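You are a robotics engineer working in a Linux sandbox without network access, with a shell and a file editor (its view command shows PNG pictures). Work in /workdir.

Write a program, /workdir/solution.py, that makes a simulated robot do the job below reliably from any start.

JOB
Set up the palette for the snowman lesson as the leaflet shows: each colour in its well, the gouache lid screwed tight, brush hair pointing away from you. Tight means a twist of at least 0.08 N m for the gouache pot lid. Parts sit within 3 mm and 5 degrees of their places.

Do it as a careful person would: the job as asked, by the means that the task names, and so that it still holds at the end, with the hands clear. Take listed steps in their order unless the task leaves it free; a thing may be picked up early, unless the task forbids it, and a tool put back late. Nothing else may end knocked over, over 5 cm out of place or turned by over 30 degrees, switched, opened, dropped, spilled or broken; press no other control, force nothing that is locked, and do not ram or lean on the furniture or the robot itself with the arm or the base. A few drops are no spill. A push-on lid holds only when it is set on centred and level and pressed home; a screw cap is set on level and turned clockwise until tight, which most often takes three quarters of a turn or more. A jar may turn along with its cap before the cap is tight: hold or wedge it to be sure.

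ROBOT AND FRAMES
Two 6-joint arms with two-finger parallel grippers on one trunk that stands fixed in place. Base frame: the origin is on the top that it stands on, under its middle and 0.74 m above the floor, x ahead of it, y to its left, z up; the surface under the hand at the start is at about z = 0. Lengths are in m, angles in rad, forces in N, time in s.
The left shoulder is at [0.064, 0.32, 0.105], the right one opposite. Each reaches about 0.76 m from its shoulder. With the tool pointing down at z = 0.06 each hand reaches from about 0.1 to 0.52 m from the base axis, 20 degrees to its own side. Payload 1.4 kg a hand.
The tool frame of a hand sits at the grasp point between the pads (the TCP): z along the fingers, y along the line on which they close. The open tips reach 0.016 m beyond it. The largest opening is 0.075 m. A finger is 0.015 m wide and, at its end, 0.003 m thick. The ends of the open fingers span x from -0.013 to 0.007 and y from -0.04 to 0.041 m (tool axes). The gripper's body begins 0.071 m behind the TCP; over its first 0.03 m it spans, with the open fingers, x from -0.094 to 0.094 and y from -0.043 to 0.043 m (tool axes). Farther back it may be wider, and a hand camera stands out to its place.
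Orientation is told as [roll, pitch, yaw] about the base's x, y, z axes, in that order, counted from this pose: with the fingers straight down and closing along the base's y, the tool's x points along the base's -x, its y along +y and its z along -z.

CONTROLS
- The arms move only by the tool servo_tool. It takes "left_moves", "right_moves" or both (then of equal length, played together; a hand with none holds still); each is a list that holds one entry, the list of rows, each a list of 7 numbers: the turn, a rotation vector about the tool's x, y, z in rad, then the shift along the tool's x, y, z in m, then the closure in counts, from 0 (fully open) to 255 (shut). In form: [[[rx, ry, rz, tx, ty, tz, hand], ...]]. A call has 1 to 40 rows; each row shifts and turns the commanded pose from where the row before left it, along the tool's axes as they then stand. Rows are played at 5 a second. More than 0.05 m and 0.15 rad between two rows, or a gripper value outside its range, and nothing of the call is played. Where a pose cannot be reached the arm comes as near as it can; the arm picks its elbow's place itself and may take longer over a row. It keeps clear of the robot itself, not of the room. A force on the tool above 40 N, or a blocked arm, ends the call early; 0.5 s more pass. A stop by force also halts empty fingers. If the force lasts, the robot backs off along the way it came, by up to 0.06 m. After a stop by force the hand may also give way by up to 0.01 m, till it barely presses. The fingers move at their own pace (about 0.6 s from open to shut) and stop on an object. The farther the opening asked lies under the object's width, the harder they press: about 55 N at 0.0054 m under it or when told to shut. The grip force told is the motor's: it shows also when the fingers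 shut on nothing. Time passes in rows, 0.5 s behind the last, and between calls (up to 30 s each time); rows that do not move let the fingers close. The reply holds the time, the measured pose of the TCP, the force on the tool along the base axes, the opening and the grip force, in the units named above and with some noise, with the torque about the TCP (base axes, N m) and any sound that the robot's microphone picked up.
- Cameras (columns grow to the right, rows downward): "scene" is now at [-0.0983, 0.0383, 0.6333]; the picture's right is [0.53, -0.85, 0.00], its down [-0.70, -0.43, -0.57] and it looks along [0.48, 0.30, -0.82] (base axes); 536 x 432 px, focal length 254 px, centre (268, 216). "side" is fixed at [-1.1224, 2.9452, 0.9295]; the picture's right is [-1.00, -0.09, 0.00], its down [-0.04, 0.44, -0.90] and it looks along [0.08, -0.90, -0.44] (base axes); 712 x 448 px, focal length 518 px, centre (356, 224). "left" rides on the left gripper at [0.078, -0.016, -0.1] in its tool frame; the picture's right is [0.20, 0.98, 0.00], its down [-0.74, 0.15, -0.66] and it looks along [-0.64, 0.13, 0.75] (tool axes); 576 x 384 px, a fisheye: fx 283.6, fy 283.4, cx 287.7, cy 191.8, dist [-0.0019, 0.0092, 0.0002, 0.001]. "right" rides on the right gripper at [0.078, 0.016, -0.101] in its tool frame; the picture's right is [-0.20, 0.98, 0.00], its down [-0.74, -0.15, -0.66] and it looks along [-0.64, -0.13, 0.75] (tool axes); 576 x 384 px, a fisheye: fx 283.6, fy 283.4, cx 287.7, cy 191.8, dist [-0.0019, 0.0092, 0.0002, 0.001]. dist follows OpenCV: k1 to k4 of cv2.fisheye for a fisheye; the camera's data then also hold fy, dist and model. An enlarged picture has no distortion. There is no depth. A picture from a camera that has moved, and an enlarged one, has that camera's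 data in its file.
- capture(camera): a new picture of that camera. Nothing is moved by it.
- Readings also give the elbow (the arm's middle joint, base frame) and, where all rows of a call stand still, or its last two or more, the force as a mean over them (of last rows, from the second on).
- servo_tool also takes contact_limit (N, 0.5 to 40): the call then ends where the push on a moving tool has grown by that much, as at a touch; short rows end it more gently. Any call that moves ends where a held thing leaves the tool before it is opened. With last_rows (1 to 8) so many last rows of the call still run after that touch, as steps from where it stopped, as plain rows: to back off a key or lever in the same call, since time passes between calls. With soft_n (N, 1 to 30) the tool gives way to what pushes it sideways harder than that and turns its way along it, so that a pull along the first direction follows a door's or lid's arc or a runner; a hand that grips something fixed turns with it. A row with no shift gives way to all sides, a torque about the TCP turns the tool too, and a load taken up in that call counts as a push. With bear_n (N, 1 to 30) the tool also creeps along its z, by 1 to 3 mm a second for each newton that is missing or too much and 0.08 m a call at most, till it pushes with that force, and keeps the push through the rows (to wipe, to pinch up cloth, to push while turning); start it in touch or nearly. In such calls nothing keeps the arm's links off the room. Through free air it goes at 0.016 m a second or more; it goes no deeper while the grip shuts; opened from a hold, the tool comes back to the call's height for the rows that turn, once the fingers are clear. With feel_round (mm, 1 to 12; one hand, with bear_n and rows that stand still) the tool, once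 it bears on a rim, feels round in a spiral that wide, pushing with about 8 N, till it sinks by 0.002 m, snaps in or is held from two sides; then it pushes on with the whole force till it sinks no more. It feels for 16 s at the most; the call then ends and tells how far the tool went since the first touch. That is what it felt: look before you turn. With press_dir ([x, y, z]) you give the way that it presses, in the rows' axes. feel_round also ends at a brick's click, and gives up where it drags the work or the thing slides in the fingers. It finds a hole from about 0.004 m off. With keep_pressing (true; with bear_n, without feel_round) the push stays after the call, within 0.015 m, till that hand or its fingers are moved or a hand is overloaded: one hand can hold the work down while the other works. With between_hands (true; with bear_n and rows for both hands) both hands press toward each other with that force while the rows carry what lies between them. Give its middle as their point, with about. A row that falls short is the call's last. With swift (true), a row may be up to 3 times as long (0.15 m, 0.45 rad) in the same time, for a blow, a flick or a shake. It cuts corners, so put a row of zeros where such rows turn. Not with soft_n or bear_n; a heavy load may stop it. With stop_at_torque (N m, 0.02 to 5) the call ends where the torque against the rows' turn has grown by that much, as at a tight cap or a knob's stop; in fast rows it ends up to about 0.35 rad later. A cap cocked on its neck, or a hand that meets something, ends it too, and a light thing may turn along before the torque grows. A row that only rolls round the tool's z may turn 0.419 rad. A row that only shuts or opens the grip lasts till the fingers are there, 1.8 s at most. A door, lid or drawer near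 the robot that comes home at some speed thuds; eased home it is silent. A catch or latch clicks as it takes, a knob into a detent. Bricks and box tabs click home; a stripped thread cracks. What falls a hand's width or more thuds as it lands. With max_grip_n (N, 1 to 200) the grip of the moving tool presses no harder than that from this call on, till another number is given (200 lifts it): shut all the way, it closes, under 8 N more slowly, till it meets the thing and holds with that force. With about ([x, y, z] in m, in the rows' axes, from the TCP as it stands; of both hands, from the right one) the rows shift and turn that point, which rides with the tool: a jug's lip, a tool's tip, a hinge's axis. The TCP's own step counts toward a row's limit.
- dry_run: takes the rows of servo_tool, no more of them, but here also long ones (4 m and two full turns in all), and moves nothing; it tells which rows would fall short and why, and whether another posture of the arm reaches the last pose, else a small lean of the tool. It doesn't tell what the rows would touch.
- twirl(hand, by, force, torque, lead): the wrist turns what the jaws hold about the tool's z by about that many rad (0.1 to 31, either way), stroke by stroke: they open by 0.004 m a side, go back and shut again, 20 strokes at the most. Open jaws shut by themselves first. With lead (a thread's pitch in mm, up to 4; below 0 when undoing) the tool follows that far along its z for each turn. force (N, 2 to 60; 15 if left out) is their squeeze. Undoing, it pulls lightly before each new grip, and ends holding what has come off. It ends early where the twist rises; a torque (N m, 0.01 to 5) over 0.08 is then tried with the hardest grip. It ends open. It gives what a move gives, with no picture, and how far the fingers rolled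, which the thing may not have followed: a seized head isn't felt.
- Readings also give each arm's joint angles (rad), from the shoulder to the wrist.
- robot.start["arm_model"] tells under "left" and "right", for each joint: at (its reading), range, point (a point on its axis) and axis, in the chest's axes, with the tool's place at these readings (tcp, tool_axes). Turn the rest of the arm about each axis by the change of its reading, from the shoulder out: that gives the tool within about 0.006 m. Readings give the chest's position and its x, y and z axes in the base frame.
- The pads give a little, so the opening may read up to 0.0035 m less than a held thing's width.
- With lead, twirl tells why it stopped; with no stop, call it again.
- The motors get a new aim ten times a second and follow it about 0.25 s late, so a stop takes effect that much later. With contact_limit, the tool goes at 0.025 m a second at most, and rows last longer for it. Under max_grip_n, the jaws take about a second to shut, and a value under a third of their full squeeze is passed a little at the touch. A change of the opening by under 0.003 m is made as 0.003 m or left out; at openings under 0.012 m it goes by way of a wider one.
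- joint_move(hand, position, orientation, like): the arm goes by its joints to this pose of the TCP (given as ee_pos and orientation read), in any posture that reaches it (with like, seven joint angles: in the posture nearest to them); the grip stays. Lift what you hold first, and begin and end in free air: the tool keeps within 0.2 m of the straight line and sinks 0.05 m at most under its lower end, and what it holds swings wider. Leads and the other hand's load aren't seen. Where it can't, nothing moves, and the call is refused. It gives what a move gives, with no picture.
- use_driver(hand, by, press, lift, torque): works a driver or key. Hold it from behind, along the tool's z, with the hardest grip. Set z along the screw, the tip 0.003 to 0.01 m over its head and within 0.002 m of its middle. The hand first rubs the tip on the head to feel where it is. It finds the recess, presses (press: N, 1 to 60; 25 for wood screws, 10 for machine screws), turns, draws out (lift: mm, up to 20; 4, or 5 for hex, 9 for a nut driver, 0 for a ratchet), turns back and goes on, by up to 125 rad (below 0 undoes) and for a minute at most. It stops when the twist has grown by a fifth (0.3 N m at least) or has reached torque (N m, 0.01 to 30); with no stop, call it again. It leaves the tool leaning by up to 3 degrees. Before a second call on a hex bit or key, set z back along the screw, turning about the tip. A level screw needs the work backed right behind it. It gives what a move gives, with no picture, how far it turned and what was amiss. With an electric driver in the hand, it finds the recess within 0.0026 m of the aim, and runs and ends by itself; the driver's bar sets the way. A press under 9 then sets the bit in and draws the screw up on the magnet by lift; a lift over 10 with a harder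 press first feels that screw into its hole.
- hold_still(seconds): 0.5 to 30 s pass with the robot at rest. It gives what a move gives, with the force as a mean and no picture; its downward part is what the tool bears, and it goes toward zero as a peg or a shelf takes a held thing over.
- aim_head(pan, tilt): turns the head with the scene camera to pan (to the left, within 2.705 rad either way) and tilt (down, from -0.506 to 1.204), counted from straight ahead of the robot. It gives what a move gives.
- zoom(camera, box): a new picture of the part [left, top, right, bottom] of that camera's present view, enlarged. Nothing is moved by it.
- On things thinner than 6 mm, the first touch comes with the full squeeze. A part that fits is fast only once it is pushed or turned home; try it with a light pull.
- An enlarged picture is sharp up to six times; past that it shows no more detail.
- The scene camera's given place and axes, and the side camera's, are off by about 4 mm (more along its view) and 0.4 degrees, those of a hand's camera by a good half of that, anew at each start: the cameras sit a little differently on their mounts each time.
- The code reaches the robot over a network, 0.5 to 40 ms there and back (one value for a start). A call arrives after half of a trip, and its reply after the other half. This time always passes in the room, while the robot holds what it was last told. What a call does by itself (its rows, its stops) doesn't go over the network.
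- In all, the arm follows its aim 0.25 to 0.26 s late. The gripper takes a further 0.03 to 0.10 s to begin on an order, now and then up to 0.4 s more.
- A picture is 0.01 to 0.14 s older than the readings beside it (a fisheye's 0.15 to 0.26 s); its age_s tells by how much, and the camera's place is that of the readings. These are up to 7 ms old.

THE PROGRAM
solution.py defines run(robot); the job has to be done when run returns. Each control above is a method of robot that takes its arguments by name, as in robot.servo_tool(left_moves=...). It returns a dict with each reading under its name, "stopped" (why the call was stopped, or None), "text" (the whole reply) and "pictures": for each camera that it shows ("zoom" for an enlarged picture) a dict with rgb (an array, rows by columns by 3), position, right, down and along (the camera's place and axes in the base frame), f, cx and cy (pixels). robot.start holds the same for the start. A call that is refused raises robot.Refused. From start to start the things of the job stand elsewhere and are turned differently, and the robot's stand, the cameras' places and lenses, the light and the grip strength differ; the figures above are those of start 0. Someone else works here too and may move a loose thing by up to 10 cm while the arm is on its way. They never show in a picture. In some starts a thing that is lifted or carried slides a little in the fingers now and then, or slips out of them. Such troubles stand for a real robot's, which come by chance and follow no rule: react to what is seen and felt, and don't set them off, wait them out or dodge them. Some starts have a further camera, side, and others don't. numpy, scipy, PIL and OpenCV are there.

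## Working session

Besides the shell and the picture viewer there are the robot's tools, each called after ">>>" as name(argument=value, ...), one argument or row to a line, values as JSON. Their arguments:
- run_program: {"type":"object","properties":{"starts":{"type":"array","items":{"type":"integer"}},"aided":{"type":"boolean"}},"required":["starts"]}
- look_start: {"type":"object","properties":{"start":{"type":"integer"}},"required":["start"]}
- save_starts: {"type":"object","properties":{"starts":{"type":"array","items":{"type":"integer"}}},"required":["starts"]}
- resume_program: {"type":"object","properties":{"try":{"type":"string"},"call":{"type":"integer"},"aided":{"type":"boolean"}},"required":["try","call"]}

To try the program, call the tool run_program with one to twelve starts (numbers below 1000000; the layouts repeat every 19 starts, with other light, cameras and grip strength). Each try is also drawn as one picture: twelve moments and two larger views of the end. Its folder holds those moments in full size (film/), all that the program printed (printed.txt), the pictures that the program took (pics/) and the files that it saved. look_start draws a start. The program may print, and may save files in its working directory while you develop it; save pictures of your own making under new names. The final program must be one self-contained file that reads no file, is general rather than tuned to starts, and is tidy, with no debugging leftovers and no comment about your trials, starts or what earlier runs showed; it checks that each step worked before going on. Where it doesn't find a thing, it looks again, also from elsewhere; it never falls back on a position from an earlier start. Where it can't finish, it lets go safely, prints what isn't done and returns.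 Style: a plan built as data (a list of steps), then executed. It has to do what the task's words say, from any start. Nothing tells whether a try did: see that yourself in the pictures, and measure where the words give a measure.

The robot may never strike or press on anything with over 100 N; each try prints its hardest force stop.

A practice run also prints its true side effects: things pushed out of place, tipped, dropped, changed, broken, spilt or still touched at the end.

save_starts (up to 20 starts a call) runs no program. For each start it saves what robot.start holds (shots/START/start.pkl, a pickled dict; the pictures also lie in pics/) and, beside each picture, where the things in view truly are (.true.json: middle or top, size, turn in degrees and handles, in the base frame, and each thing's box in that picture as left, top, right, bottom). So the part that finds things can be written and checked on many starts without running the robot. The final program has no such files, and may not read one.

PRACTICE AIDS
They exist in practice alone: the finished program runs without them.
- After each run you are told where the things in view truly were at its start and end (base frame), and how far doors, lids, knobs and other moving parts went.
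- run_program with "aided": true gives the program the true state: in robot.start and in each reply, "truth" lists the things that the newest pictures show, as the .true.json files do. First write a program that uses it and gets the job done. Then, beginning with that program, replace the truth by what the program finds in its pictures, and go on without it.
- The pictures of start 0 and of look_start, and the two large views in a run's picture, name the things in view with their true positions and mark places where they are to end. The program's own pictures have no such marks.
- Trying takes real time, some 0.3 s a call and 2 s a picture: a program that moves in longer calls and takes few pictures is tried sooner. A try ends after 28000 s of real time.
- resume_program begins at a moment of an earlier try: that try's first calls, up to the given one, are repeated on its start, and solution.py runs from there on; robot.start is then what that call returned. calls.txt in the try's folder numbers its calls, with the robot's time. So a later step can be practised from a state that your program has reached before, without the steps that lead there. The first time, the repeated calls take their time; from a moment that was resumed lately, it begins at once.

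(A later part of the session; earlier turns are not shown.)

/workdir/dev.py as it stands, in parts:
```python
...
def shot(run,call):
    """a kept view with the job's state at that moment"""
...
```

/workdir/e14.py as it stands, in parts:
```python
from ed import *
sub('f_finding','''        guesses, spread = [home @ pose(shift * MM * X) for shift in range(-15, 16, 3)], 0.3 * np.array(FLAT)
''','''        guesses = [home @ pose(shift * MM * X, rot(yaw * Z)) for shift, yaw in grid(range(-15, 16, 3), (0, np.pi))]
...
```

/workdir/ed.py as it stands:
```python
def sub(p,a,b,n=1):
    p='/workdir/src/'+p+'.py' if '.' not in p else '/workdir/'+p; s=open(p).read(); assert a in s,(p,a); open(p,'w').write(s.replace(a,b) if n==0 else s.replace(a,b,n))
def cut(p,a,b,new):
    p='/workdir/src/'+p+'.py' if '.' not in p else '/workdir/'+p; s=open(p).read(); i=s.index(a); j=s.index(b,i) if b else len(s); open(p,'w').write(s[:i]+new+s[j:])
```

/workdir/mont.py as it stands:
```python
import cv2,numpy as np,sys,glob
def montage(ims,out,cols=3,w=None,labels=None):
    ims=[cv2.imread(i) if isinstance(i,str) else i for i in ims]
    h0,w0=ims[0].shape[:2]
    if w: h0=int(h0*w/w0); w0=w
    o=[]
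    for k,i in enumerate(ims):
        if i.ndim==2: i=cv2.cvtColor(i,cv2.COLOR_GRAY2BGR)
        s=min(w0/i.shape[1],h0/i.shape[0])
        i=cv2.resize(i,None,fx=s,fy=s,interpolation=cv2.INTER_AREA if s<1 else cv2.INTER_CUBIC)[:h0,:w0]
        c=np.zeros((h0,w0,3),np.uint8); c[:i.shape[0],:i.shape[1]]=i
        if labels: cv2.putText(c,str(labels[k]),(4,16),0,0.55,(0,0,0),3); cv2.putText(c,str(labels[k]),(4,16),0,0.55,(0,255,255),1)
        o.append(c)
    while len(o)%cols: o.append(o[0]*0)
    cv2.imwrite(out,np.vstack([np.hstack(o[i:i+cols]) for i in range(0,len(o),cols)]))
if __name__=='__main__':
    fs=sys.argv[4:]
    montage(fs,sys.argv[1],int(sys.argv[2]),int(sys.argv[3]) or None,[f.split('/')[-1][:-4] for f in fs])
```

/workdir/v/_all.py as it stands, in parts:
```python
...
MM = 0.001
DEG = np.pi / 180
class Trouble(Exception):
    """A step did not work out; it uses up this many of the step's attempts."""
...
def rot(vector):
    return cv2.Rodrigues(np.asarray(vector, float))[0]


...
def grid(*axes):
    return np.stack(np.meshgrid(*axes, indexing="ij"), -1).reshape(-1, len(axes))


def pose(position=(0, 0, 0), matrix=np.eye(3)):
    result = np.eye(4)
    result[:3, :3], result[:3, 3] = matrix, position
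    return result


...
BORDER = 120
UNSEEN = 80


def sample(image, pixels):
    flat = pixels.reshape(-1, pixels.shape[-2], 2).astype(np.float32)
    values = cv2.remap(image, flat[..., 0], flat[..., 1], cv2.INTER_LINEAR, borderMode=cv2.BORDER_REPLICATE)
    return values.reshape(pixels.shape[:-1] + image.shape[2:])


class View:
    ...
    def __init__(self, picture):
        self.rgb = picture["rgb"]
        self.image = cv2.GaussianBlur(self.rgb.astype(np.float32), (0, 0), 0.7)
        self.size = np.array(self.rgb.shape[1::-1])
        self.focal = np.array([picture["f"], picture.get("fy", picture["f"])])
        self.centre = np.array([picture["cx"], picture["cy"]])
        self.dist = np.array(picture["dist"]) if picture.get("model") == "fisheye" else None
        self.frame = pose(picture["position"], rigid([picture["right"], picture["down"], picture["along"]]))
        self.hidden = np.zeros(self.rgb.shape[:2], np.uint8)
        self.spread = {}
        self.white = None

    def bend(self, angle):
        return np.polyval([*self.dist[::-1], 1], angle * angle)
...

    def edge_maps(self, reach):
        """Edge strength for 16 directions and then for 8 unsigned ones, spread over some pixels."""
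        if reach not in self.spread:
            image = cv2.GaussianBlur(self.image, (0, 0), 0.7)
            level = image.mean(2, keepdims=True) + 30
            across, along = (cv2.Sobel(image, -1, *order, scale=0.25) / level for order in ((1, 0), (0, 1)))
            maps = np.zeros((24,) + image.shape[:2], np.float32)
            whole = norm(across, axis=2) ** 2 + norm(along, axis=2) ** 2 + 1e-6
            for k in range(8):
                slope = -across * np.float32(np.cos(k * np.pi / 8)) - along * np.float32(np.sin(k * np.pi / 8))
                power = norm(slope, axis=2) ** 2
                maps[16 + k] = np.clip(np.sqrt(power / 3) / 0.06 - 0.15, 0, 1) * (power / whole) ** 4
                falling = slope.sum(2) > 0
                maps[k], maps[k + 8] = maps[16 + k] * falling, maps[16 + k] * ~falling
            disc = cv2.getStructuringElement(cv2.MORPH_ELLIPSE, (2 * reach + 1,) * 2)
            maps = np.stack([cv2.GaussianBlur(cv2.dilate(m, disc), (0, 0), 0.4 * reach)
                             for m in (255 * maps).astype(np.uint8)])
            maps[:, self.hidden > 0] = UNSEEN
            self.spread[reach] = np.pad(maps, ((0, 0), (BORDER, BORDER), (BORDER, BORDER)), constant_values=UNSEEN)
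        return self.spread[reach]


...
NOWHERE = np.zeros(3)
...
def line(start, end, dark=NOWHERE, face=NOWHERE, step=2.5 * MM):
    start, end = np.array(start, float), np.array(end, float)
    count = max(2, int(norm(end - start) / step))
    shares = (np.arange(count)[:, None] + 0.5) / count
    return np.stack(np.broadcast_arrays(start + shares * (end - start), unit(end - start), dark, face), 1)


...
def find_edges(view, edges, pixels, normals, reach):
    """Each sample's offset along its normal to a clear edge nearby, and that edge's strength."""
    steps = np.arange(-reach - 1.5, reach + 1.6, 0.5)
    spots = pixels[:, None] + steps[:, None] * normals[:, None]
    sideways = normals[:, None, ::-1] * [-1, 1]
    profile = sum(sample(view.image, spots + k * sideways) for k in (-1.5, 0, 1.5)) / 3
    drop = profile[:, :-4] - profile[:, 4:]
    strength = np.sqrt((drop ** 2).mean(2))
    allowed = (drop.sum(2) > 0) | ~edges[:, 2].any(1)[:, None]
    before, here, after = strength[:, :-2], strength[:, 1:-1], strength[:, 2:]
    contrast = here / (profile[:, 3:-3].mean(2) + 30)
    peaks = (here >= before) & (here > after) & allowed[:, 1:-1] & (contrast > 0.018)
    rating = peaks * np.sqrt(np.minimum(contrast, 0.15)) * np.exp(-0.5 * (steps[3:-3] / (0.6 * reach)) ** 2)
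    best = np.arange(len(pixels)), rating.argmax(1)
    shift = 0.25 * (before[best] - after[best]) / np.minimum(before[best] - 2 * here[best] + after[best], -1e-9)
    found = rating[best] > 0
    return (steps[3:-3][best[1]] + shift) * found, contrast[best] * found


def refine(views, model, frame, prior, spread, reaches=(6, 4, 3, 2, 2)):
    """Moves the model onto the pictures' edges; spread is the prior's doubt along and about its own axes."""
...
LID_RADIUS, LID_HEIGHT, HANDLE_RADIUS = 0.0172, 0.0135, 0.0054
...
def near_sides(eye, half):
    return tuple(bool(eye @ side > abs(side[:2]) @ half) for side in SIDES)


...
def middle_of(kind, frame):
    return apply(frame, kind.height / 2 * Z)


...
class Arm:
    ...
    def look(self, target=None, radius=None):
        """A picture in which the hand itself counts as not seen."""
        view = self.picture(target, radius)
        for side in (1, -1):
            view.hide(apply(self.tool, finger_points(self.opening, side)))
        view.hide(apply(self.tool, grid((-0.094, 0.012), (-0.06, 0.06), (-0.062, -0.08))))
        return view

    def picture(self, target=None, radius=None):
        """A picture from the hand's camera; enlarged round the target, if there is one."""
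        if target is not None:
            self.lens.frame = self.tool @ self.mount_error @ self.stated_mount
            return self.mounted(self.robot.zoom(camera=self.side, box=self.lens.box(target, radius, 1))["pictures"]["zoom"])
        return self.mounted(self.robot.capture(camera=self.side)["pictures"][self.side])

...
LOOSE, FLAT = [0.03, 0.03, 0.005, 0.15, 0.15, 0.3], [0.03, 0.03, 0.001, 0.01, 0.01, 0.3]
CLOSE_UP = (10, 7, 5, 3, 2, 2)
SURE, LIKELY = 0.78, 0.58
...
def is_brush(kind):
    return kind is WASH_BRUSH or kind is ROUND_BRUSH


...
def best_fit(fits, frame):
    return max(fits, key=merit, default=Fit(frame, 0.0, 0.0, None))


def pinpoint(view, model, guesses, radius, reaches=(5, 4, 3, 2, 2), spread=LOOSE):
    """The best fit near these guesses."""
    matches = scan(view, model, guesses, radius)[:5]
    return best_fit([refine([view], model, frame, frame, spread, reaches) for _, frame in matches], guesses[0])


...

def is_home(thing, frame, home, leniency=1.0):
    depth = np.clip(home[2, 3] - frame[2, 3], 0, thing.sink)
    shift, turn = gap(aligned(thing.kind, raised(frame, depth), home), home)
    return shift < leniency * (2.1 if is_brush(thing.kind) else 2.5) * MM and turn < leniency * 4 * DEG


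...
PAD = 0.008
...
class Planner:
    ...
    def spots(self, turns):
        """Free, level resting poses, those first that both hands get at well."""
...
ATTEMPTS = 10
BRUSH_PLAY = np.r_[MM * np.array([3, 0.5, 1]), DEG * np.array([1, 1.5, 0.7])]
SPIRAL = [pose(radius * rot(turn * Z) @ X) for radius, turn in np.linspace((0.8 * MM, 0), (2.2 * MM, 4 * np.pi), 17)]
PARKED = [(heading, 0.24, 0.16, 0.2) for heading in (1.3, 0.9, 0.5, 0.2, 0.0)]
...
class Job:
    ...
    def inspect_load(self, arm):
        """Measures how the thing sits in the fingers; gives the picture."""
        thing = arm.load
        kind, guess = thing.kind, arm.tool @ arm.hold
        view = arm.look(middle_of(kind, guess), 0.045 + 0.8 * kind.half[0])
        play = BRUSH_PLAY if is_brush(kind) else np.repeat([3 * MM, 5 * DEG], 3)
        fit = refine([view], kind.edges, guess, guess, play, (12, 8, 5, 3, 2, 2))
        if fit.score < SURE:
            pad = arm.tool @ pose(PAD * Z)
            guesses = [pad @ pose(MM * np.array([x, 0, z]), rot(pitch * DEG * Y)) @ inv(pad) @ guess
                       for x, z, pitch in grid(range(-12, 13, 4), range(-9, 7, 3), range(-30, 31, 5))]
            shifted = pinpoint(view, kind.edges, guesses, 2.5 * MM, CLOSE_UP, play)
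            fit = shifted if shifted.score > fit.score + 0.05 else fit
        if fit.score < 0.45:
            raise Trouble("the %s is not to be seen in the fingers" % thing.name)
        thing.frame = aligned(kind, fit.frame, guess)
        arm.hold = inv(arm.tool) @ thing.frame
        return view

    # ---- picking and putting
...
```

```bash
cd /workdir && cat e15.py; cat t58.py; cat t59.py; cat t53.py; ls runs; cat h.py
```

```text
from ed import *
sub('c_shapes','''    end = 0.001 if nears[2] else 0.0085
    parts = [line([-0.0996, -0.005, end], [-0.0996, 0.005, end], step=0.8 * MM)]
''','''    parts = [line([-0.0996, -0.0045, level], [-0.0996, 0.0045, level], step=0.8 * MM)
             for level in [0.0085] + [0.001] * nears[2]]
''')
sub('c_shapes','near_sides(eye, (0.1, 0.007))','near_sides(eye, (0.115, 0.007))')
cut('c_shapes','    for x, radius, dark in ((-0.0955','    return np.concatenate(parts)\n\n\n# half','''    rings = [(-0.0955, 0.0027, NOWHERE), (0.039, HANDLE_RADIUS, -X), (0.0668, 0.0048, X)]
    for x, radius, dark in rings + [(-0.0955, -0.0027, NOWHERE)] * bool(eye[0] < -0.115):
        middle = x * X + axis + 0.93 * radius * towards
        parts.append(line(middle - 0.55 * radius * across, middle + 0.55 * radius * across, dark, step=abs(radius) / 8))
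''')
cut('i_job','            guesses = [raised(pad @ turned(pitch','        if fit.score < 0.45:\n            raise Trouble("the %s is not to be seen in the fingers','''            guesses = [pad @ pose(MM * np.array([x, 0, z]), rot(pitch * DEG * Y)) @ inv(pad) @ guess
                       for x, z, pitch in grid(range(-12, 13, 4), range(-9, 7, 3), range(-30, 31, 5))]
            shifted = pinpoint(view, kind.edges, guesses, 2.5 * MM, CLOSE_UP, play)
            fit = shifted if shifted.score > fit.score + 0.05 else fit
''')
"""in-hand brush fit from perturbed guesses"""
from h import *
for run,c,fix in(('019_start12',1091,0),('019_start2',192,0),('019_start4',181,0),('019_start7',348,0),('019_start2',207,(-7.6,-.2,9.9,0,6.3,-.5)),('019_start4',196,(-13.5,-.2,12.3,0,6.3,.8)),('019_start12',1310,(-6.5,.1,12.2,0,6.5,-.3))):
    v,job=shot(run,c); f=glob.glob('runs/%s/views/%04d_*'%(run,c))[0]; arm=job.arms['right' in f]; arm.look=lambda *a:v; t=arm.load
    H=arm.hold@twist(np.r_[np.array(fix[:3])*MM,np.array(fix[3:])*DEG]) if fix else arm.hold
    out=[]; t0=time.time()
    for dx,dz in((0,0),(8,0),(-8,0),(4,2),(-4,-2),(0,2),(0,-2)):
        arm.hold=H@pose((dx*MM,0,dz*MM))
        try: job.inspect_load(arm); e=apply(inv(H),apply(arm.hold,(0,0,0)))*1e3; out.append('%.1f/%.1f(%.2f)'%(e[0],e[2],refine([v],t.kind.edges,t.frame,t.frame,[1e-5]*6,(2,)).score))
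        except Trouble: out.append('-')
    print(run,c,t.name,*out,'%.1fs'%(time.time()-t0))
from h import *
ims=[]
for run,c in(('019_start12',1091),('019_start2',207),('019_start4',196),('019_start12',1310)):
    v,job=shot(run,c); f=glob.glob('runs/%s/views/%04d_*'%(run,c))[0]; arm=job.arms['right' in f]; t=arm.load
    H=arm.hold; F=arm.tool@H
    fits=[]
    for x,z,p in grid(np.arange(-.015,.016,.003),np.arange(-.002,.013,.002) if t.kind is ROUND_BRUSH else (0,),np.arange(-6,7,3)*DEG):
        G=raised(F,z)@pose(x*X,rot(p*Y)); fits.append(refine([v],t.kind.edges,G,G,[.003,.001,.001,.02,.03,.02],(10,6,3,2)))
    b=best_fit(fits,None); print(run,c,b.score,six(inv(F)@b.frame),six(inv(arm.tool)@b.frame),v.scale(F[:3,3]),v.rgb.shape,arm.opening)
    G=b.frame@pose((-.07,0,.005)); ims.append(cv2.resize(crop(v,tinted(v,draw(v,t.kind.edges,b.frame,k=4)),G,.04,4),(500,500)))
cv2.imwrite('v/a.png',np.concatenate(ims,1))
from h import *
kindname=sys.argv[1]; 
for run in sys.argv[2:]:
  L=layout(run); H=None
  for f in sorted(glob.glob('runs/%s/views/*_zoom.pkl'%run)):
    c=int(os.path.basename(f)[:4]); st=pickle.load(open(f,'rb'))['state']
    if not any(a['load']==kindname for a in st['arms']): H=None; continue
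    v,job=shot(run,c); arm=job.arms['right' in f]; t=arm.load
    if t is None: continue
    if H is not None: arm.hold=H
    arm.look=lambda *a:v
    try: job.inspect_load(arm)
    except Trouble as e: print(run,c,e); continue
    H=arm.hold
    sc=refine([v],t.kind.edges,t.frame,t.frame,[1e-5]*6,(2,))
    P=job.palette_in([v],arm); x=job.truth.get(tname(t))
    e=(apply(inv(P.frame),t.middle)-(np.array(x['centre'])-[.35,.285+OFF[L],PALETTE_TOP]))*1e3 if x else 0
    print(run,c,'%.2f/%.2f'%(sc.score,sc.seen),'pal %.2f'%P.score,np.round(e,1),'tilt %.1f true %s'%(tilt_of(inv(P.frame)@t.frame)/DEG,x and x.get('tilt')),six(arm.hold))
002_start0
003_start0
004_start0
004_start13
005_start2
006_start2
008_start0
008_start4
009_start2
010_start38
010_start41
010_start45
010_start48
010_start53
010_start56
011_start3
012_start0
013_start12
013_start3
013_start4
014_start4
015_start4
016_start12
016_start4
017_start13
018_start0
018_start1
018_start13
018_start2
018_start4
018_start5
019_start12
019_start2
019_start4
019_start7
"""harness for head surveys"""
from dev import *
import pickle,time,sys,re,os
T=pickle.load(open('truth.pkl','rb'))
OFF={0:0,1:0,4:0,6:0,7:-.1,9:-.1,15:-.35,2:-.4,3:-.4,8:-.4,11:-.4,14:-.4,17:-.4,5:-.5,10:-.5,12:-.5,16:-.5,18:-.5,13:-.6}
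TN={'round brush':'crimson sable brush','wash brush':'teal wash brush','gouache pot':'square gouache pot','dipper':'steel dipper'}
def tname(t): return TN.get(t.name,t.name.replace(' pan',' paint pan'))
def layout(run): return int(run.split('start')[1])%19
def true_frame(job,t,x,L):
    P=pose((.35,.285+OFF[L],PALETTE_TOP)); R=rot(x['yaw']*DEG*Z); c=np.array(x['centre'])
    if x.get('tilt',0)>3:
        l=apply(inv(P),c); out=min([(abs(l[0]+.17),-X),(abs(l[0]-.17),X),(abs(l[1]-.45),Y)],key=lambda a:a[0])[1]
        R=rot(np.cross(Z,out)*x['tilt']*DEG)@R
    return job.desk.origin@inv(P)@pose(c-R[:,2]*t.kind.height/2,R)
def start_truth(job,L):
    out={}
    for t in job.desk.things:
        x=T[L].get(tname(t))
        if t.kind is ROUND_BRUSH: x=dict(centre=(.35,-.135+OFF[L],.029),yaw=0)
        if x: out[t.name]=true_frame(job,t,x,L)
    return out
def calls(run,tag='head'): return [int(os.path.basename(f)[:4]) for f in sorted(glob.glob('runs/%s/views/*_%s.pkl'%(run,tag)))]
def surveys(run,n=3):
    """first n postures: lists of tiles"""
    cs=calls(run); groups=[[cs[0]]]
    for a,b in zip(cs,cs[1:]):
        if b==a+1: groups[-1].append(b)
        elif b-a<5 and len(groups)<n: groups.append([b])
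        else: break
    return [g[1:] for g in groups if len(g)>5]
RUNS=['018_start%d'%s for s in(0,1,2,4,5,13)]+['013_start3','013_start12']
```

```bash
cd /workdir && export OMP_NUM_THREADS=1 && python t58.py && python t59.py
```

```text
019_start12 1091 wash brush 0.5/0.1(0.70) -2.1/-2.2(0.61) -8.4/-0.1(0.83) 2.7/1.7(0.63) -6.2/-1.7(0.62) 0.4/1.7(0.69) 0.7/-1.6(0.67) 1.1s
019_start2 192 wash brush 0.2/-0.2(0.76) -0.2/-1.2(0.74) -8.5/-0.4(0.78) -0.2/-1.4(0.74) -6.2/-2.0(0.65) -1.0/1.8(0.73) 0.4/-2.0(0.73) 1.0s
019_start4 181 wash brush 0.7/0.2(0.95) -8.7/-16.3(0.61) -7.0/0.0(0.71) 0.7/1.8(0.96) -4.1/-1.9(0.86) 0.6/1.8(0.96) -1.0/-1.8(0.86) 0.5s
019_start7 348 wash brush 0.4/-0.1(0.74) 8.6/-0.9(0.64) -0.1/1.0(0.54) 4.2/1.8(0.70) -5.8/-1.7(0.45) -0.3/1.9(0.60) - 1.2s
019_start2 207 round brush 0.1/-0.1(0.85) 0.4/-2.0(0.83) 1.0/-3.2(0.78) 1.9/-4.7(0.78) 1.3/-3.3(0.82) -0.3/1.8(0.85) 0.3/-1.7(0.83) 1.9s
019_start4 196 round brush -0.7/0.1(0.89) 7.4/-2.9(0.52) -3.6/0.3(0.63) -0.2/-9.0(0.75) -1.4/-6.0(0.74) -1.2/1.9(0.88) -0.4/-1.6(0.87) 1.9s
019_start12 1310 round brush -0.2/0.1(0.84) 6.5/-7.6(0.49) -1.9/-0.8(0.78) -1.6/-2.2(0.76) -2.0/-1.7(0.74) -0.6/1.9(0.88) 0.3/-1.7(0.78) 2.3s
019_start12 1091 0.8378013615221919 (-8.5 -0.1 -0.1 | -0.1 1.1 -0.2) (-22.8 -0.4 20.1 | 0.1 -167.9 0.4) 1405.762263789959 (576, 576, 3) 0.0134
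019_start2 207 0.9234028234922008 (-6.0 0.2 12.0 | -0.0 3.2 -0.0) (-27.0 0.2 10.3 | 0.0 -166.8 -0.0) 1496.5868512701327 (576, 576, 3) 0.0104
019_start4 196 0.8629881997447231 (-13.8 -0.2 12.3 | 0.1 6.6 0.8) (-18.7 -0.2 12.9 | -1.1 -153.4 0.3) 1529.8122464596574 (576, 576, 3) 0.0109
019_start12 1310 0.8196343964293137 (-6.4 0.1 12.2 | -0.0 6.4 -0.2) (-26.6 0.1 10.1 | 0.3 -163.6 -0.1) 1458.0985253823007 (576, 576, 3) 0.0101
```

View /workdir/v/a.png

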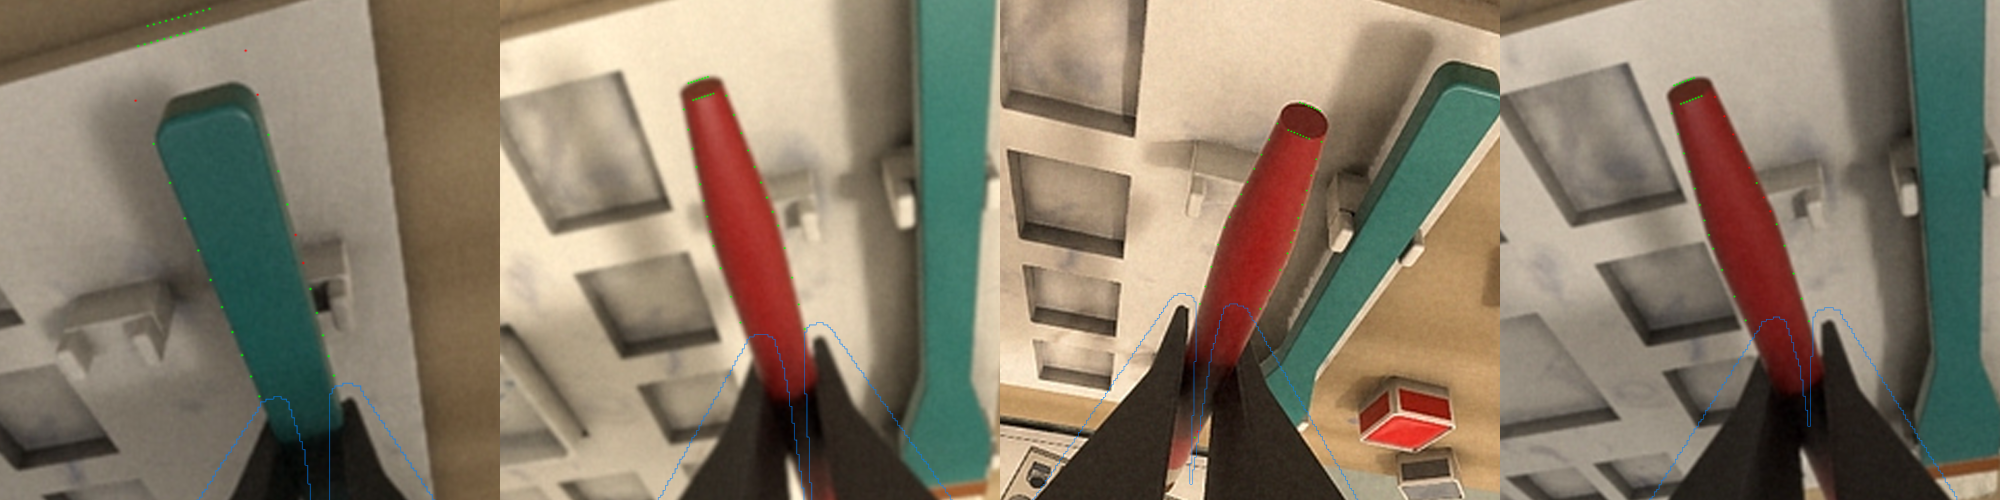

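```bash
cd /workdir && export OMP_NUM_THREADS=1 && cat > e16.py <<'EOF'
from ed import *
sub('c_shapes','''    parts = [line([-0.0996, -0.0045, level], [-0.0996, 0.0045, level], step=0.8 * MM)
             for level in [0.0085] + [0.001] * nears[2]]
''','''    end = 0.001 if nears[2] else 0.0085
    parts = [line([-0.0996, -0.005, end], [-0.0996, 0.005, end], step=0.8 * MM)]
''')
sub('c_shapes','near_sides(eye, (0.115, 0.007))','near_sides(eye, (0.1, 0.007))')
sub('c_shapes','''    rings = [(-0.0955, 0.0027, NOWHERE), (0.039, HANDLE_RADIUS, -X), (0.0668, 0.0048, X)]
    for x, radius, dark in rings + [(-0.0955, -0.0027, NOWHERE)] * bool(eye[0] < -0.115):
''','''    end = (-0.0955, 0.0027 * np.sign(eye[0] + 0.0955), NOWHERE)
    for x, radius, dark in (end, (0.039, HANDLE_RADIUS, -X), (0.0668, 0.0048, X)):
''')
sub('b_vision','''    def edge_maps(self, reach):''','''    def keyed(self, colour):
        """The same picture with nothing left in it but this red or green, dark on light."""
        view = copy.copy(self)
        share = np.clip(1.6 * (self.image / self.white @ HUE) / (colour @ HUE) - 0.15, 0, 1)
        view.image, view.spread = np.repeat(200 - 120 * share[..., None], 3, 2).astype(np.float32), {}
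        return view

    def edge_maps(self, reach):''')
sub('b_vision','''UNSEEN = 80
''','''UNSEEN = 80
HUE = np.array([1, -2, 1])  # red against green; white, grey and wood have none of it
''')
sub('i_job','''        view = arm.look(middle_of(kind, guess), 0.045 + 0.8 * kind.half[0])
        play = BRUSH_PLAY if is_brush(kind) else np.repeat([3 * MM, 5 * DEG], 3)
''','''        picture = arm.look(middle_of(kind, guess), 0.045 + 0.8 * kind.half[0])
        view, play = (picture.keyed(thing.colour), BRUSH_PLAY) if is_brush(kind) else (picture, PLAY)
''')
sub('i_job','''        arm.hold = inv(arm.tool) @ thing.frame
        return view
''','''        arm.hold = inv(arm.tool) @ thing.frame
        return picture
''')
sub('i_job','''BRUSH_PLAY = np.r_''','''PLAY = np.repeat([3 * MM, 5 * DEG], 3)
BRUSH_PLAY = np.r_''')
EOF
python e16.py && sed -i 's/refine(\[v\],t.kind.edges,t.frame/refine([v.keyed(t.colour)],t.kind.edges,t.frame/' t58.py && python t58.py
cat > t60.py <<'EOF'
from h import *
ims=[]
for run,c in(('019_start12',1091),('019_start7',348),('019_start2',207),('019_start4',196)):
    v,job=shot(run,c); f=glob.glob('runs/%s/views/%04d_*'%(run,c))[0]; arm=job.arms['right' in f]; t=arm.load
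    k=v.keyed(t.colour); ims.append(np.concatenate([v.rgb[...,::-1],k.image.astype(np.uint8)],0))
cv2.imwrite('v/a.png',cv2.resize(np.concatenate(ims,1),None,fx=.8,fy=.8))
EOF
python t60.py
```

```text
019_start12 1091 wash brush 0.4/-0.1(0.79) 0.6/-4.9(0.52) 1.0/-6.3(0.53) 1.1/-4.4(0.75) 3.0/-3.9(0.71) -0.1/1.8(0.69) 0.6/-1.8(0.81) 1.7s
019_start2 192 wash brush 1.0/-0.3(0.83) 7.7/-0.2(0.48) -8.6/-0.5(0.48) 2.4/1.7(0.73) 3.9/-6.2(0.63) 0.2/1.9(0.64) 1.4/-1.9(0.89) 1.6s
019_start4 181 wash brush 0.7/-0.0(0.95) 7.5/-0.0(0.79) -8.8/-0.0(0.63) 4.4/1.8(0.81) -3.4/-1.8(0.61) 0.6/1.8(0.94) 0.7/-1.8(0.92) 0.7s
019_start7 348 wash brush 2.2/0.5(0.79) 6.3/-3.0(0.69) -4.0/0.7(0.51) 5.8/1.4(0.55) 8.6/-7.1(0.49) 2.1/1.5(0.76) 6.4/-3.9(0.74) 1.9s
019_start2 207 round brush 0.8/-0.2(0.82) 3.2/-7.4(0.90) 0.8/-0.8(0.82) 1.2/-1.7(0.86) 1.6/-3.2(0.88) 2.1/-4.0(0.89) 1.4/-2.0(0.86) 3.0s
019_start4 196 round brush -0.8/0.3(0.83) -1.2/-2.4(0.64) 0.3/-0.8(0.73) 2.7/1.9(0.61) 0.8/-0.3(0.66) -1.2/1.9(0.86) 0.0/-1.7(0.69) 3.1s
019_start12 1310 round brush -0.1/0.1(0.90) -0.3/-5.0(0.61) 0.1/-0.8(0.91) 0.7/-2.0(0.87) -1.3/-1.8(0.66) -0.5/1.9(0.90) 0.3/-1.7(0.86) 2.5s
```

View /workdir/v/a.png

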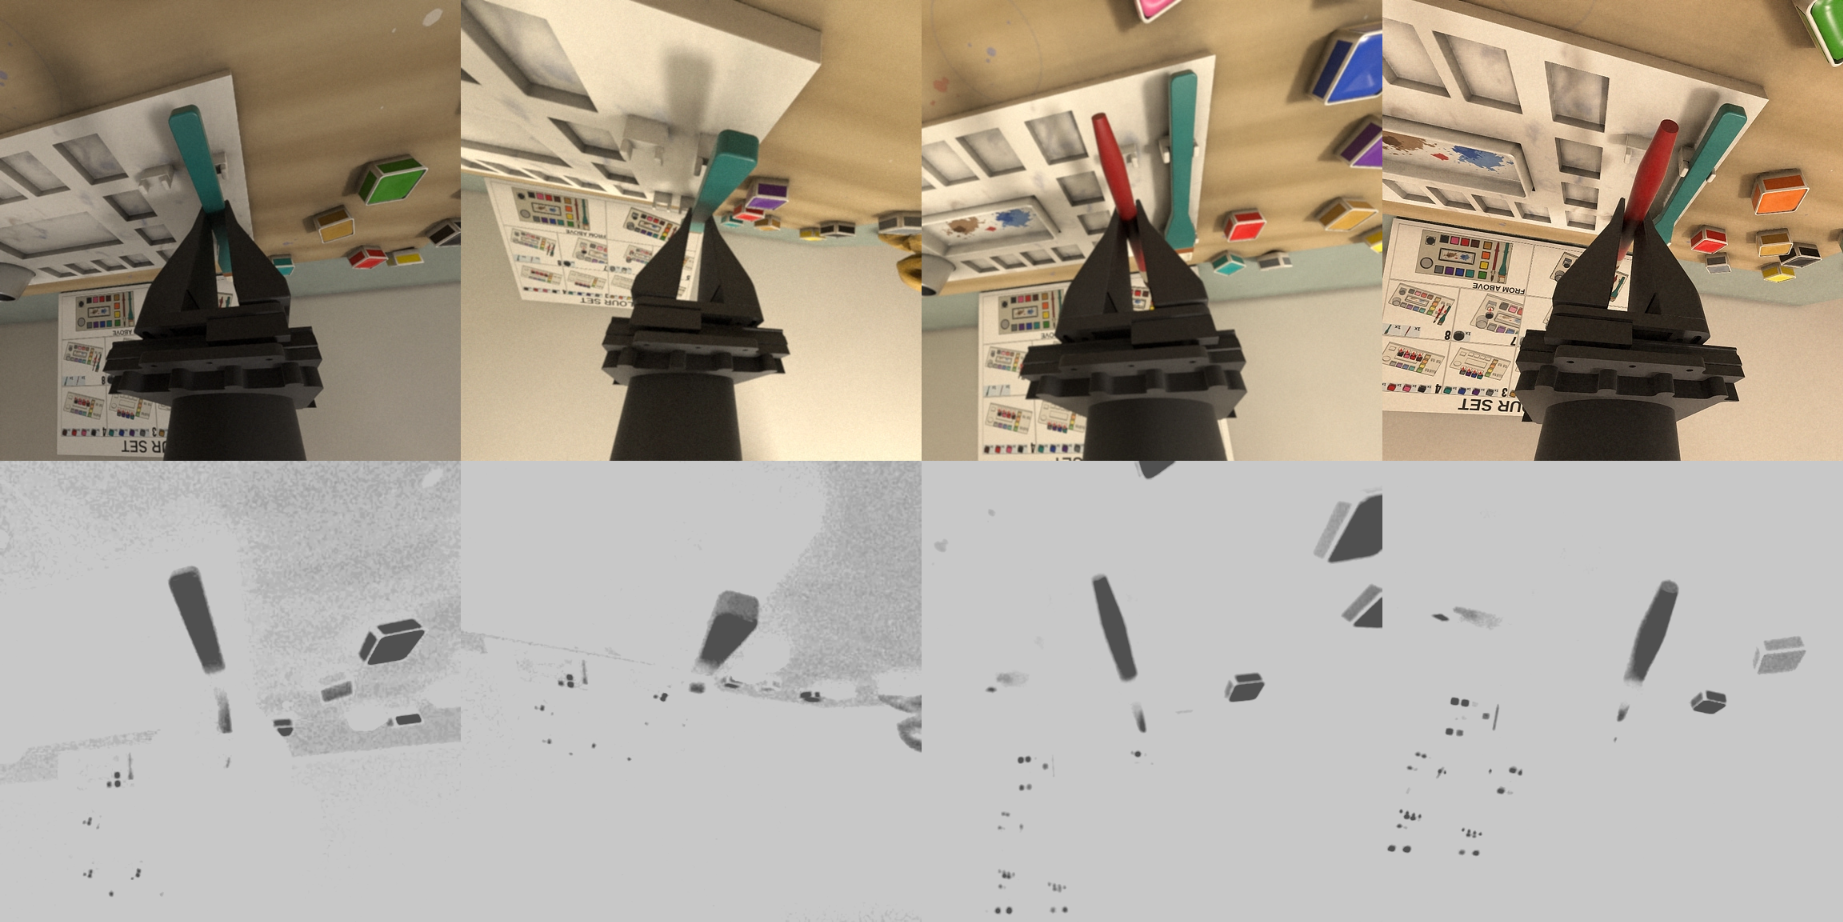

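```bash
cd /workdir && export OMP_NUM_THREADS=1 && cat > e17.py <<'EOF'
from ed import *
sub('b_vision','''        view = copy.copy(self)
        share = np.clip(1.6 * (self.image / self.white @ HUE) / (colour @ HUE) - 0.15, 0, 1)
''','''        view, seen = copy.copy(self), self.image / self.white
        share = np.clip(1.6 * (seen @ HUE) / (colour @ HUE) * (colour.mean() + 0.2) / (seen.mean(2) + 0.2) - 0.15, 0, 1)
''')
cut('i_job','''        view, play = (picture.keyed''','''        if fit.score < 0.45:
            raise Trouble("the %s is not to be seen in the fingers''','''        fit = fit_in_hand(picture, thing, guess, arm.tool @ pose(PAD * Z))
''')
sub('i_job','''        picture = arm.look(middle_of(kind, guess)''','''        view = arm.look(middle_of(kind, guess)''')
sub('i_job','fit_in_hand(picture,','fit_in_hand(view,')
sub('i_job','        return picture\n','        return view\n')
cut('i_job','PLAY = np.repeat([3 * MM, 5 * DEG], 3)','SPIRAL =','')
sub('f_finding','''CLOSE_UP = (10''','''PLAY, BRUSH_PLAY = np.repeat([3 * MM, 5 * DEG], 3), np.r_[MM * np.array([3, 0.5, 1]), DEG * np.array([1, 1.5, 0.7])]
CLOSE_UP = (10''')
sub('f_finding','''def is_home(''','''def fit_in_hand(view, thing, guess, pad):
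    """The fit of a thing between the pads, where it may have slid or swung."""
    def slipped(forward, deeper, pitches):
        return [pad @ pose(MM * np.array([x, 0, z]), rot(pitch * DEG * Y)) @ inv(pad) @ guess
                for x, z, pitch in grid(forward, deeper, pitches)]

    model, brush = thing.kind.edges, is_brush(thing.kind)
    view, play = (view.keyed(thing.colour), BRUSH_PLAY) if brush else (view, PLAY)
    fit = refine([view], model, guess, guess, play, (12, 8, 5, 3, 2, 2))
    searches = [(range(-12, 13, 4), range(-9, 7, 3), range(-30, 31, 5))]
    if brush:
        searches = [(range(-9, 10, 3), (0,), (0,)), ((0,), (0, 3, 6), range(-30, 31, 3))]
    for search in searches:
        if fit.score < SURE:
            other = (best_fit([refine([view], model, start, start, play, CLOSE_UP) for start in slipped(*search)], guess)
                     if brush else pinpoint(view, model, slipped(*search), 2.5 * MM, CLOSE_UP, play))
            fit = other if other.score > fit.score + 0.05 else fit
    return fit


def is_home(''')
EOF
python e17.py && python t58.py
```

```text
019_start12 1091 wash brush 1.7/-1.0(0.92) 2.3/-1.1(0.79) 1.6/1.6(0.72) 3.6/-1.6(0.94) 2.2/-0.8(0.77) 1.8/-1.8(0.92) 0.9/-1.9(0.81) 1.8s
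019_start2 192 wash brush 1.9/-5.7(0.87) 1.3/-1.8(0.84) 1.9/1.7(0.64) 3.9/-3.6(0.91) 1.3/-1.7(0.85) 2.3/-1.9(0.83) 1.5/-2.1(0.87) 1.6s
019_start4 181 wash brush 0.7/-0.2(0.95) 0.7/-0.3(0.95) 0.8/-0.1(0.95) 1.9/1.7(0.92) 0.8/-1.9(0.93) 0.6/1.7(0.91) 0.8/-1.9(0.93) 0.3s
019_start7 348 wash brush 2.5/0.3(0.67) 7.9/0.1(0.53) -3.2/3.9(0.45) 2.7/0.3(0.70) 2.2/1.5(0.66) 2.1/1.5(0.65) 2.7/0.2(0.68) 2.5s
019_start2 207 round brush 2.7/-5.5(0.91) 1.8/-2.7(0.85) 1.0/2.3(0.69) 4.7/-0.6(0.88) 1.2/-1.3(0.79) 3.3/-2.3(0.91) 1.7/-2.2(0.83) 2.3s
019_start4 196 round brush -0.2/0.2(0.91) 1.2/-2.4(0.78) -1.3/1.4(0.87) -0.3/-0.3(0.91) -0.2/0.7(0.92) -0.7/1.7(0.89) 0.3/-1.6(0.85) 0.9s
019_start12 1310 round brush 0.3/-0.0(0.90) 0.6/-2.2(0.88) -0.2/1.6(0.87) 0.1/0.3(0.90) 0.3/-1.0(0.89) -0.1/1.8(0.88) 0.5/-1.7(0.89) 0.4s
```

```bash
cd /workdir && export OMP_NUM_THREADS=1 && cat > e18.py <<'EOF'
from ed import *
cut('b_vision','''    def keyed(self, colour):''','''    def edge_maps(self, reach):''','''    def keyed(self, colour):
        """The same picture, in which only the outline of this red or green counts as an edge."""
        view, seen = copy.copy(self), self.image / self.white
        patch = (seen @ HUE) / (colour @ HUE) * (colour.mean() + 0.2) / (seen.mean(2) + 0.2) > 0.4
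        view.gate = cv2.morphologyEx(patch.astype(np.uint8), cv2.MORPH_GRADIENT, np.ones((5, 5), np.uint8))
        return view

''')
sub('b_vision','''        self.white = None

    def bend''','''        self.white = self.gate = None

    def bend''')
sub('b_vision','''    rating = peaks *''','''    if view.gate is not None:
        peaks &= sample(view.gate, spots[:, 3:-3]) > 0
    rating = peaks *''')
EOF
python e18.py && grep -n "def shot" -A14 dev.py
```

```text
36:def shot(run,call):
37-    """a kept view with the job's state at that moment"""
38-    f=glob.glob('/workdir/runs/%s/views/%04d_*.pkl'%(run,call))[0]; d=pickle.load(open(f,'rb')); v=View.__new__(View); v.__dict__.update(d['view'])
39-    v.rgb=cv2.imdecode(v.rgb,1); v.hidden=cv2.imdecode(v.hidden,0); v.image=cv2.GaussianBlur(v.rgb.astype(np.float32),(0,0),0.7)
40-    class R: start=pickle.load(open(f.split('/views')[0]+'/start.pkl','rb')); Refused=Exception
41-    job=Job(R); st=d['state']
42-    for a,e in zip(job.arms,st['arms']): a.__dict__.update(e); a.footing=e.get('footing',pose(a.errors[6:9])); a.errors=np.r_[a.errors,0,0][:11]; a.load=e['load'] and job.things[e['load']]
43-    for n,e in st['things'].items(): job.things[n].__dict__.update(e)
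44-    job.desk=Desk(st['desk'][0],list(job.things.values()),job.arms); job.desk.palette=st['desk'][1]; job.white=st['white']; job.truth=d['truth']
45-    return v,job
46-def six(F): return '(%s | %s)'%(' '.join('%.1f'%(v*1e3) for v in F[:3,3]),' '.join('%.1f'%(v/DEG) for v in rotvec(F)))
47-def tinted(v,im):
48-    m=cv2.resize(v.hidden,im.shape[1::-1],interpolation=cv2.INTER_NEAREST); c,_=cv2.findContours(m,cv2.RETR_LIST,cv2.CHAIN_APPROX_SIMPLE); cv2.drawContours(im,c,-1,(255,128,0),1); return im
```

```bash
cd /workdir && export OMP_NUM_THREADS=1 && sed -i 's/v=View.__new__(View); v.__dict__/v=View.__new__(View); v.gate=None; v.__dict__/' dev.py && python t58.py; python t53.py "wash brush" 019_start2 019_start4 019_start7 019_start12 | cut -c1-170
```

```text
019_start12 1091 wash brush -0.1/0.2(0.70) 0.1/-1.3(0.62) -0.2/1.1(0.67) -0.2/0.8(0.67) 0.1/-0.6(0.69) -0.2/1.8(0.69) 0.2/-1.6(0.63) 2.4s
019_start2 192 wash brush 3.2/0.3(0.62) 3.2/-1.3(0.66) 2.9/1.3(0.61) 4.2/-3.7(0.67) 3.2/-1.2(0.69) 2.8/1.7(0.56) 3.5/-1.2(0.67) 2.4s
019_start4 181 wash brush -0.3/0.0(0.83) -0.3/-0.0(0.83) -0.3/0.1(0.83) -0.4/1.8(0.82) -0.2/-1.8(0.78) -0.4/1.8(0.82) -0.1/-1.8(0.78) 0.3s
019_start7 348 wash brush 1.7/0.1(0.49) - - 2.0/0.1(0.50) 1.2/1.6(0.50) 1.1/1.6(0.49) 2.1/0.0(0.50) 2.5s
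019_start2 207 round brush 0.2/1.3(0.76) -0.2/-2.4(0.71) -1.1/0.7(0.66) 0.8/0.5(0.75) -0.7/-1.9(0.69) 0.3/0.5(0.76) -0.1/-1.9(0.69) 3.8s
019_start4 196 round brush -0.6/0.0(0.80) 0.9/-2.4(0.73) -1.7/3.8(0.81) -0.7/-0.5(0.83) -0.7/-0.5(0.81) -1.1/1.9(0.76) -0.3/-1.6(0.81) 1.4s
019_start12 1310 round brush -0.3/0.1(0.76) 0.2/-2.2(0.70) -1.0/1.7(0.80) -0.6/0.4(0.78) -0.1/-0.2(0.73) -1.9/0.5(0.84) 0.1/-1.7(0.73) 2.8s
019_start2 188 0.90/0.34 pal 0.94 [ 4.7 -0.2 -2.6] tilt 0.9 true 2 (-33.8 -0.4 25.2 | -0.9 -169.3 0.3)
019_start2 192 0.91/0.36 pal 0.92 [ 5.1 -1.  -3.3] tilt 0.1 true 1 (-34.1 -0.3 25.2 | -0.9 -169.5 0.1)
019_start4 177 0.94/0.31 pal 0.99 [ 1.  -0.3 -2.6] tilt 1.0 true 2 (-32.5 0.2 15.2 | 0.3 -179.5 -0.3)
019_start4 181 0.92/0.31 pal 0.99 [ 1.4  0.  -2.1] tilt 0.2 true 1 (-32.3 0.1 15.1 | -0.0 -179.4 -0.4)
019_start7 344 0.73/0.40 pal 0.83 [ 1.6  0.5 -0.7] tilt 1.3 true 1 (-4.4 0.1 25.7 | 0.2 -139.5 -0.1)
019_start7 348 0.72/0.40 pal 0.83 [ 1.6 -0.1 -1.2] tilt 0.7 true 1 (-4.5 0.1 25.7 | 0.2 -139.4 -0.1)
019_start12 1087 0.94/0.32 pal 0.96 [ 1.3 -0.1 -1.1] tilt 1.2 true 2 (-31.3 -0.3 21.9 | -0.4 -169.2 0.3)
019_start12 1091 0.87/0.36 pal 0.94 [ 1.7  0.3 -1.5] tilt 0.4 true 1 (-31.2 -0.2 21.6 | -0.5 -169.0 0.3)
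019_start12 1107 0.50/0.34 pal 0.96 [ 3.  -0.1 -8.5] tilt 0.7 true 1 (-21.7 -0.3 21.9 | -1.1 -169.3 0.2)
019_start12 1111 0.57/0.34 pal 0.93 [ 2.6  0.1 -8.5] tilt 0.4 true 2 (-21.6 -0.5 21.7 | -1.5 -168.6 0.4)
019_start12 1128 0.56/0.37 pal 0.96 [  4.1   1.7 -10.7] tilt 0.2 true 1 (-20.3 0.3 21.8 | 0.7 -169.9 -0.1)
019_start12 1132 0.66/0.37 pal 0.91 [  2.9   1.8 -12.2] tilt 4.0 true 3 (-17.8 0.4 23.5 | 0.3 -164.1 -0.2)
019_start12 1134 0.81/0.37 pal 0.95 [  2.9   1.9 -12.3] tilt 3.5 true 3 (-17.8 0.5 23.4 | 0.2 -164.0 -0.3)
019_start12 1165 0.61/0.32 pal 0.96 [13.5  1.  -5.2] tilt 0.4 true 3 (-33.0 -0.0 18.1 | 0.2 179.6 -0.2)
019_start12 1169 0.61/0.31 pal 0.95 [13.5  0.9 -5.8] tilt 0.2 true 2 (-33.0 -0.0 18.2 | 0.3 179.5 -0.2)
019_start12 1217 0.54/0.32 pal 0.95 [ 13.8   0.5 -11. ] tilt 5.6 true 4 (-32.9 0.2 17.7 | 0.4 -179.3 -0.3)
019_start12 1219 0.57/0.31 pal 0.96 [13.   1.6 -9.1] tilt 0.1 true 3 (-32.9 0.1 17.5 | 0.3 -178.8 -0.5)
019_start12 1223 0.59/0.31 pal 0.95 [13.9  1.8 -7.9] tilt 0.7 true 3 (-32.9 0.2 17.4 | 0.2 -178.6 -0.6)
019_start12 1225 0.89/0.35 pal 0.96 [ 2.3  1.6 -8.1] tilt 1.0 true 4 (-21.1 0.3 17.1 | 0.2 -178.4 -0.8)
019_start12 1227 0.90/0.36 pal 0.96 [ 2.4  2.  -8.7] tilt 1.8 true 5 (-20.9 0.2 17.0 | -0.2 -178.2 -0.9)
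019_start12 1251 0.91/0.36 pal 0.96 [ 1.1  1.4 -5.7] tilt 0.4 true 3 (-22.6 -0.1 15.7 | 0.3 179.6 -0.2)
019_start12 1255 0.90/0.35 pal 0.96 [-0.1  1.  -5.7] tilt 0.3 true 3 (-22.8 -0.1 15.7 | 0.3 179.5 -0.3)
019_start12 1290 0.73/0.42 pal 0.87 [ 5.9  0.5 -2.8] tilt 1.6 true 3 (-23.9 0.4 32.5 | 0.7 -148.8 -0.3)
019_start12 1294 0.73/0.42 pal 0.83 [ 5.   1.3 -3.2] tilt 0.8 true 2 (-24.0 0.5 32.3 | 0.7 -148.8 -0.3)
```

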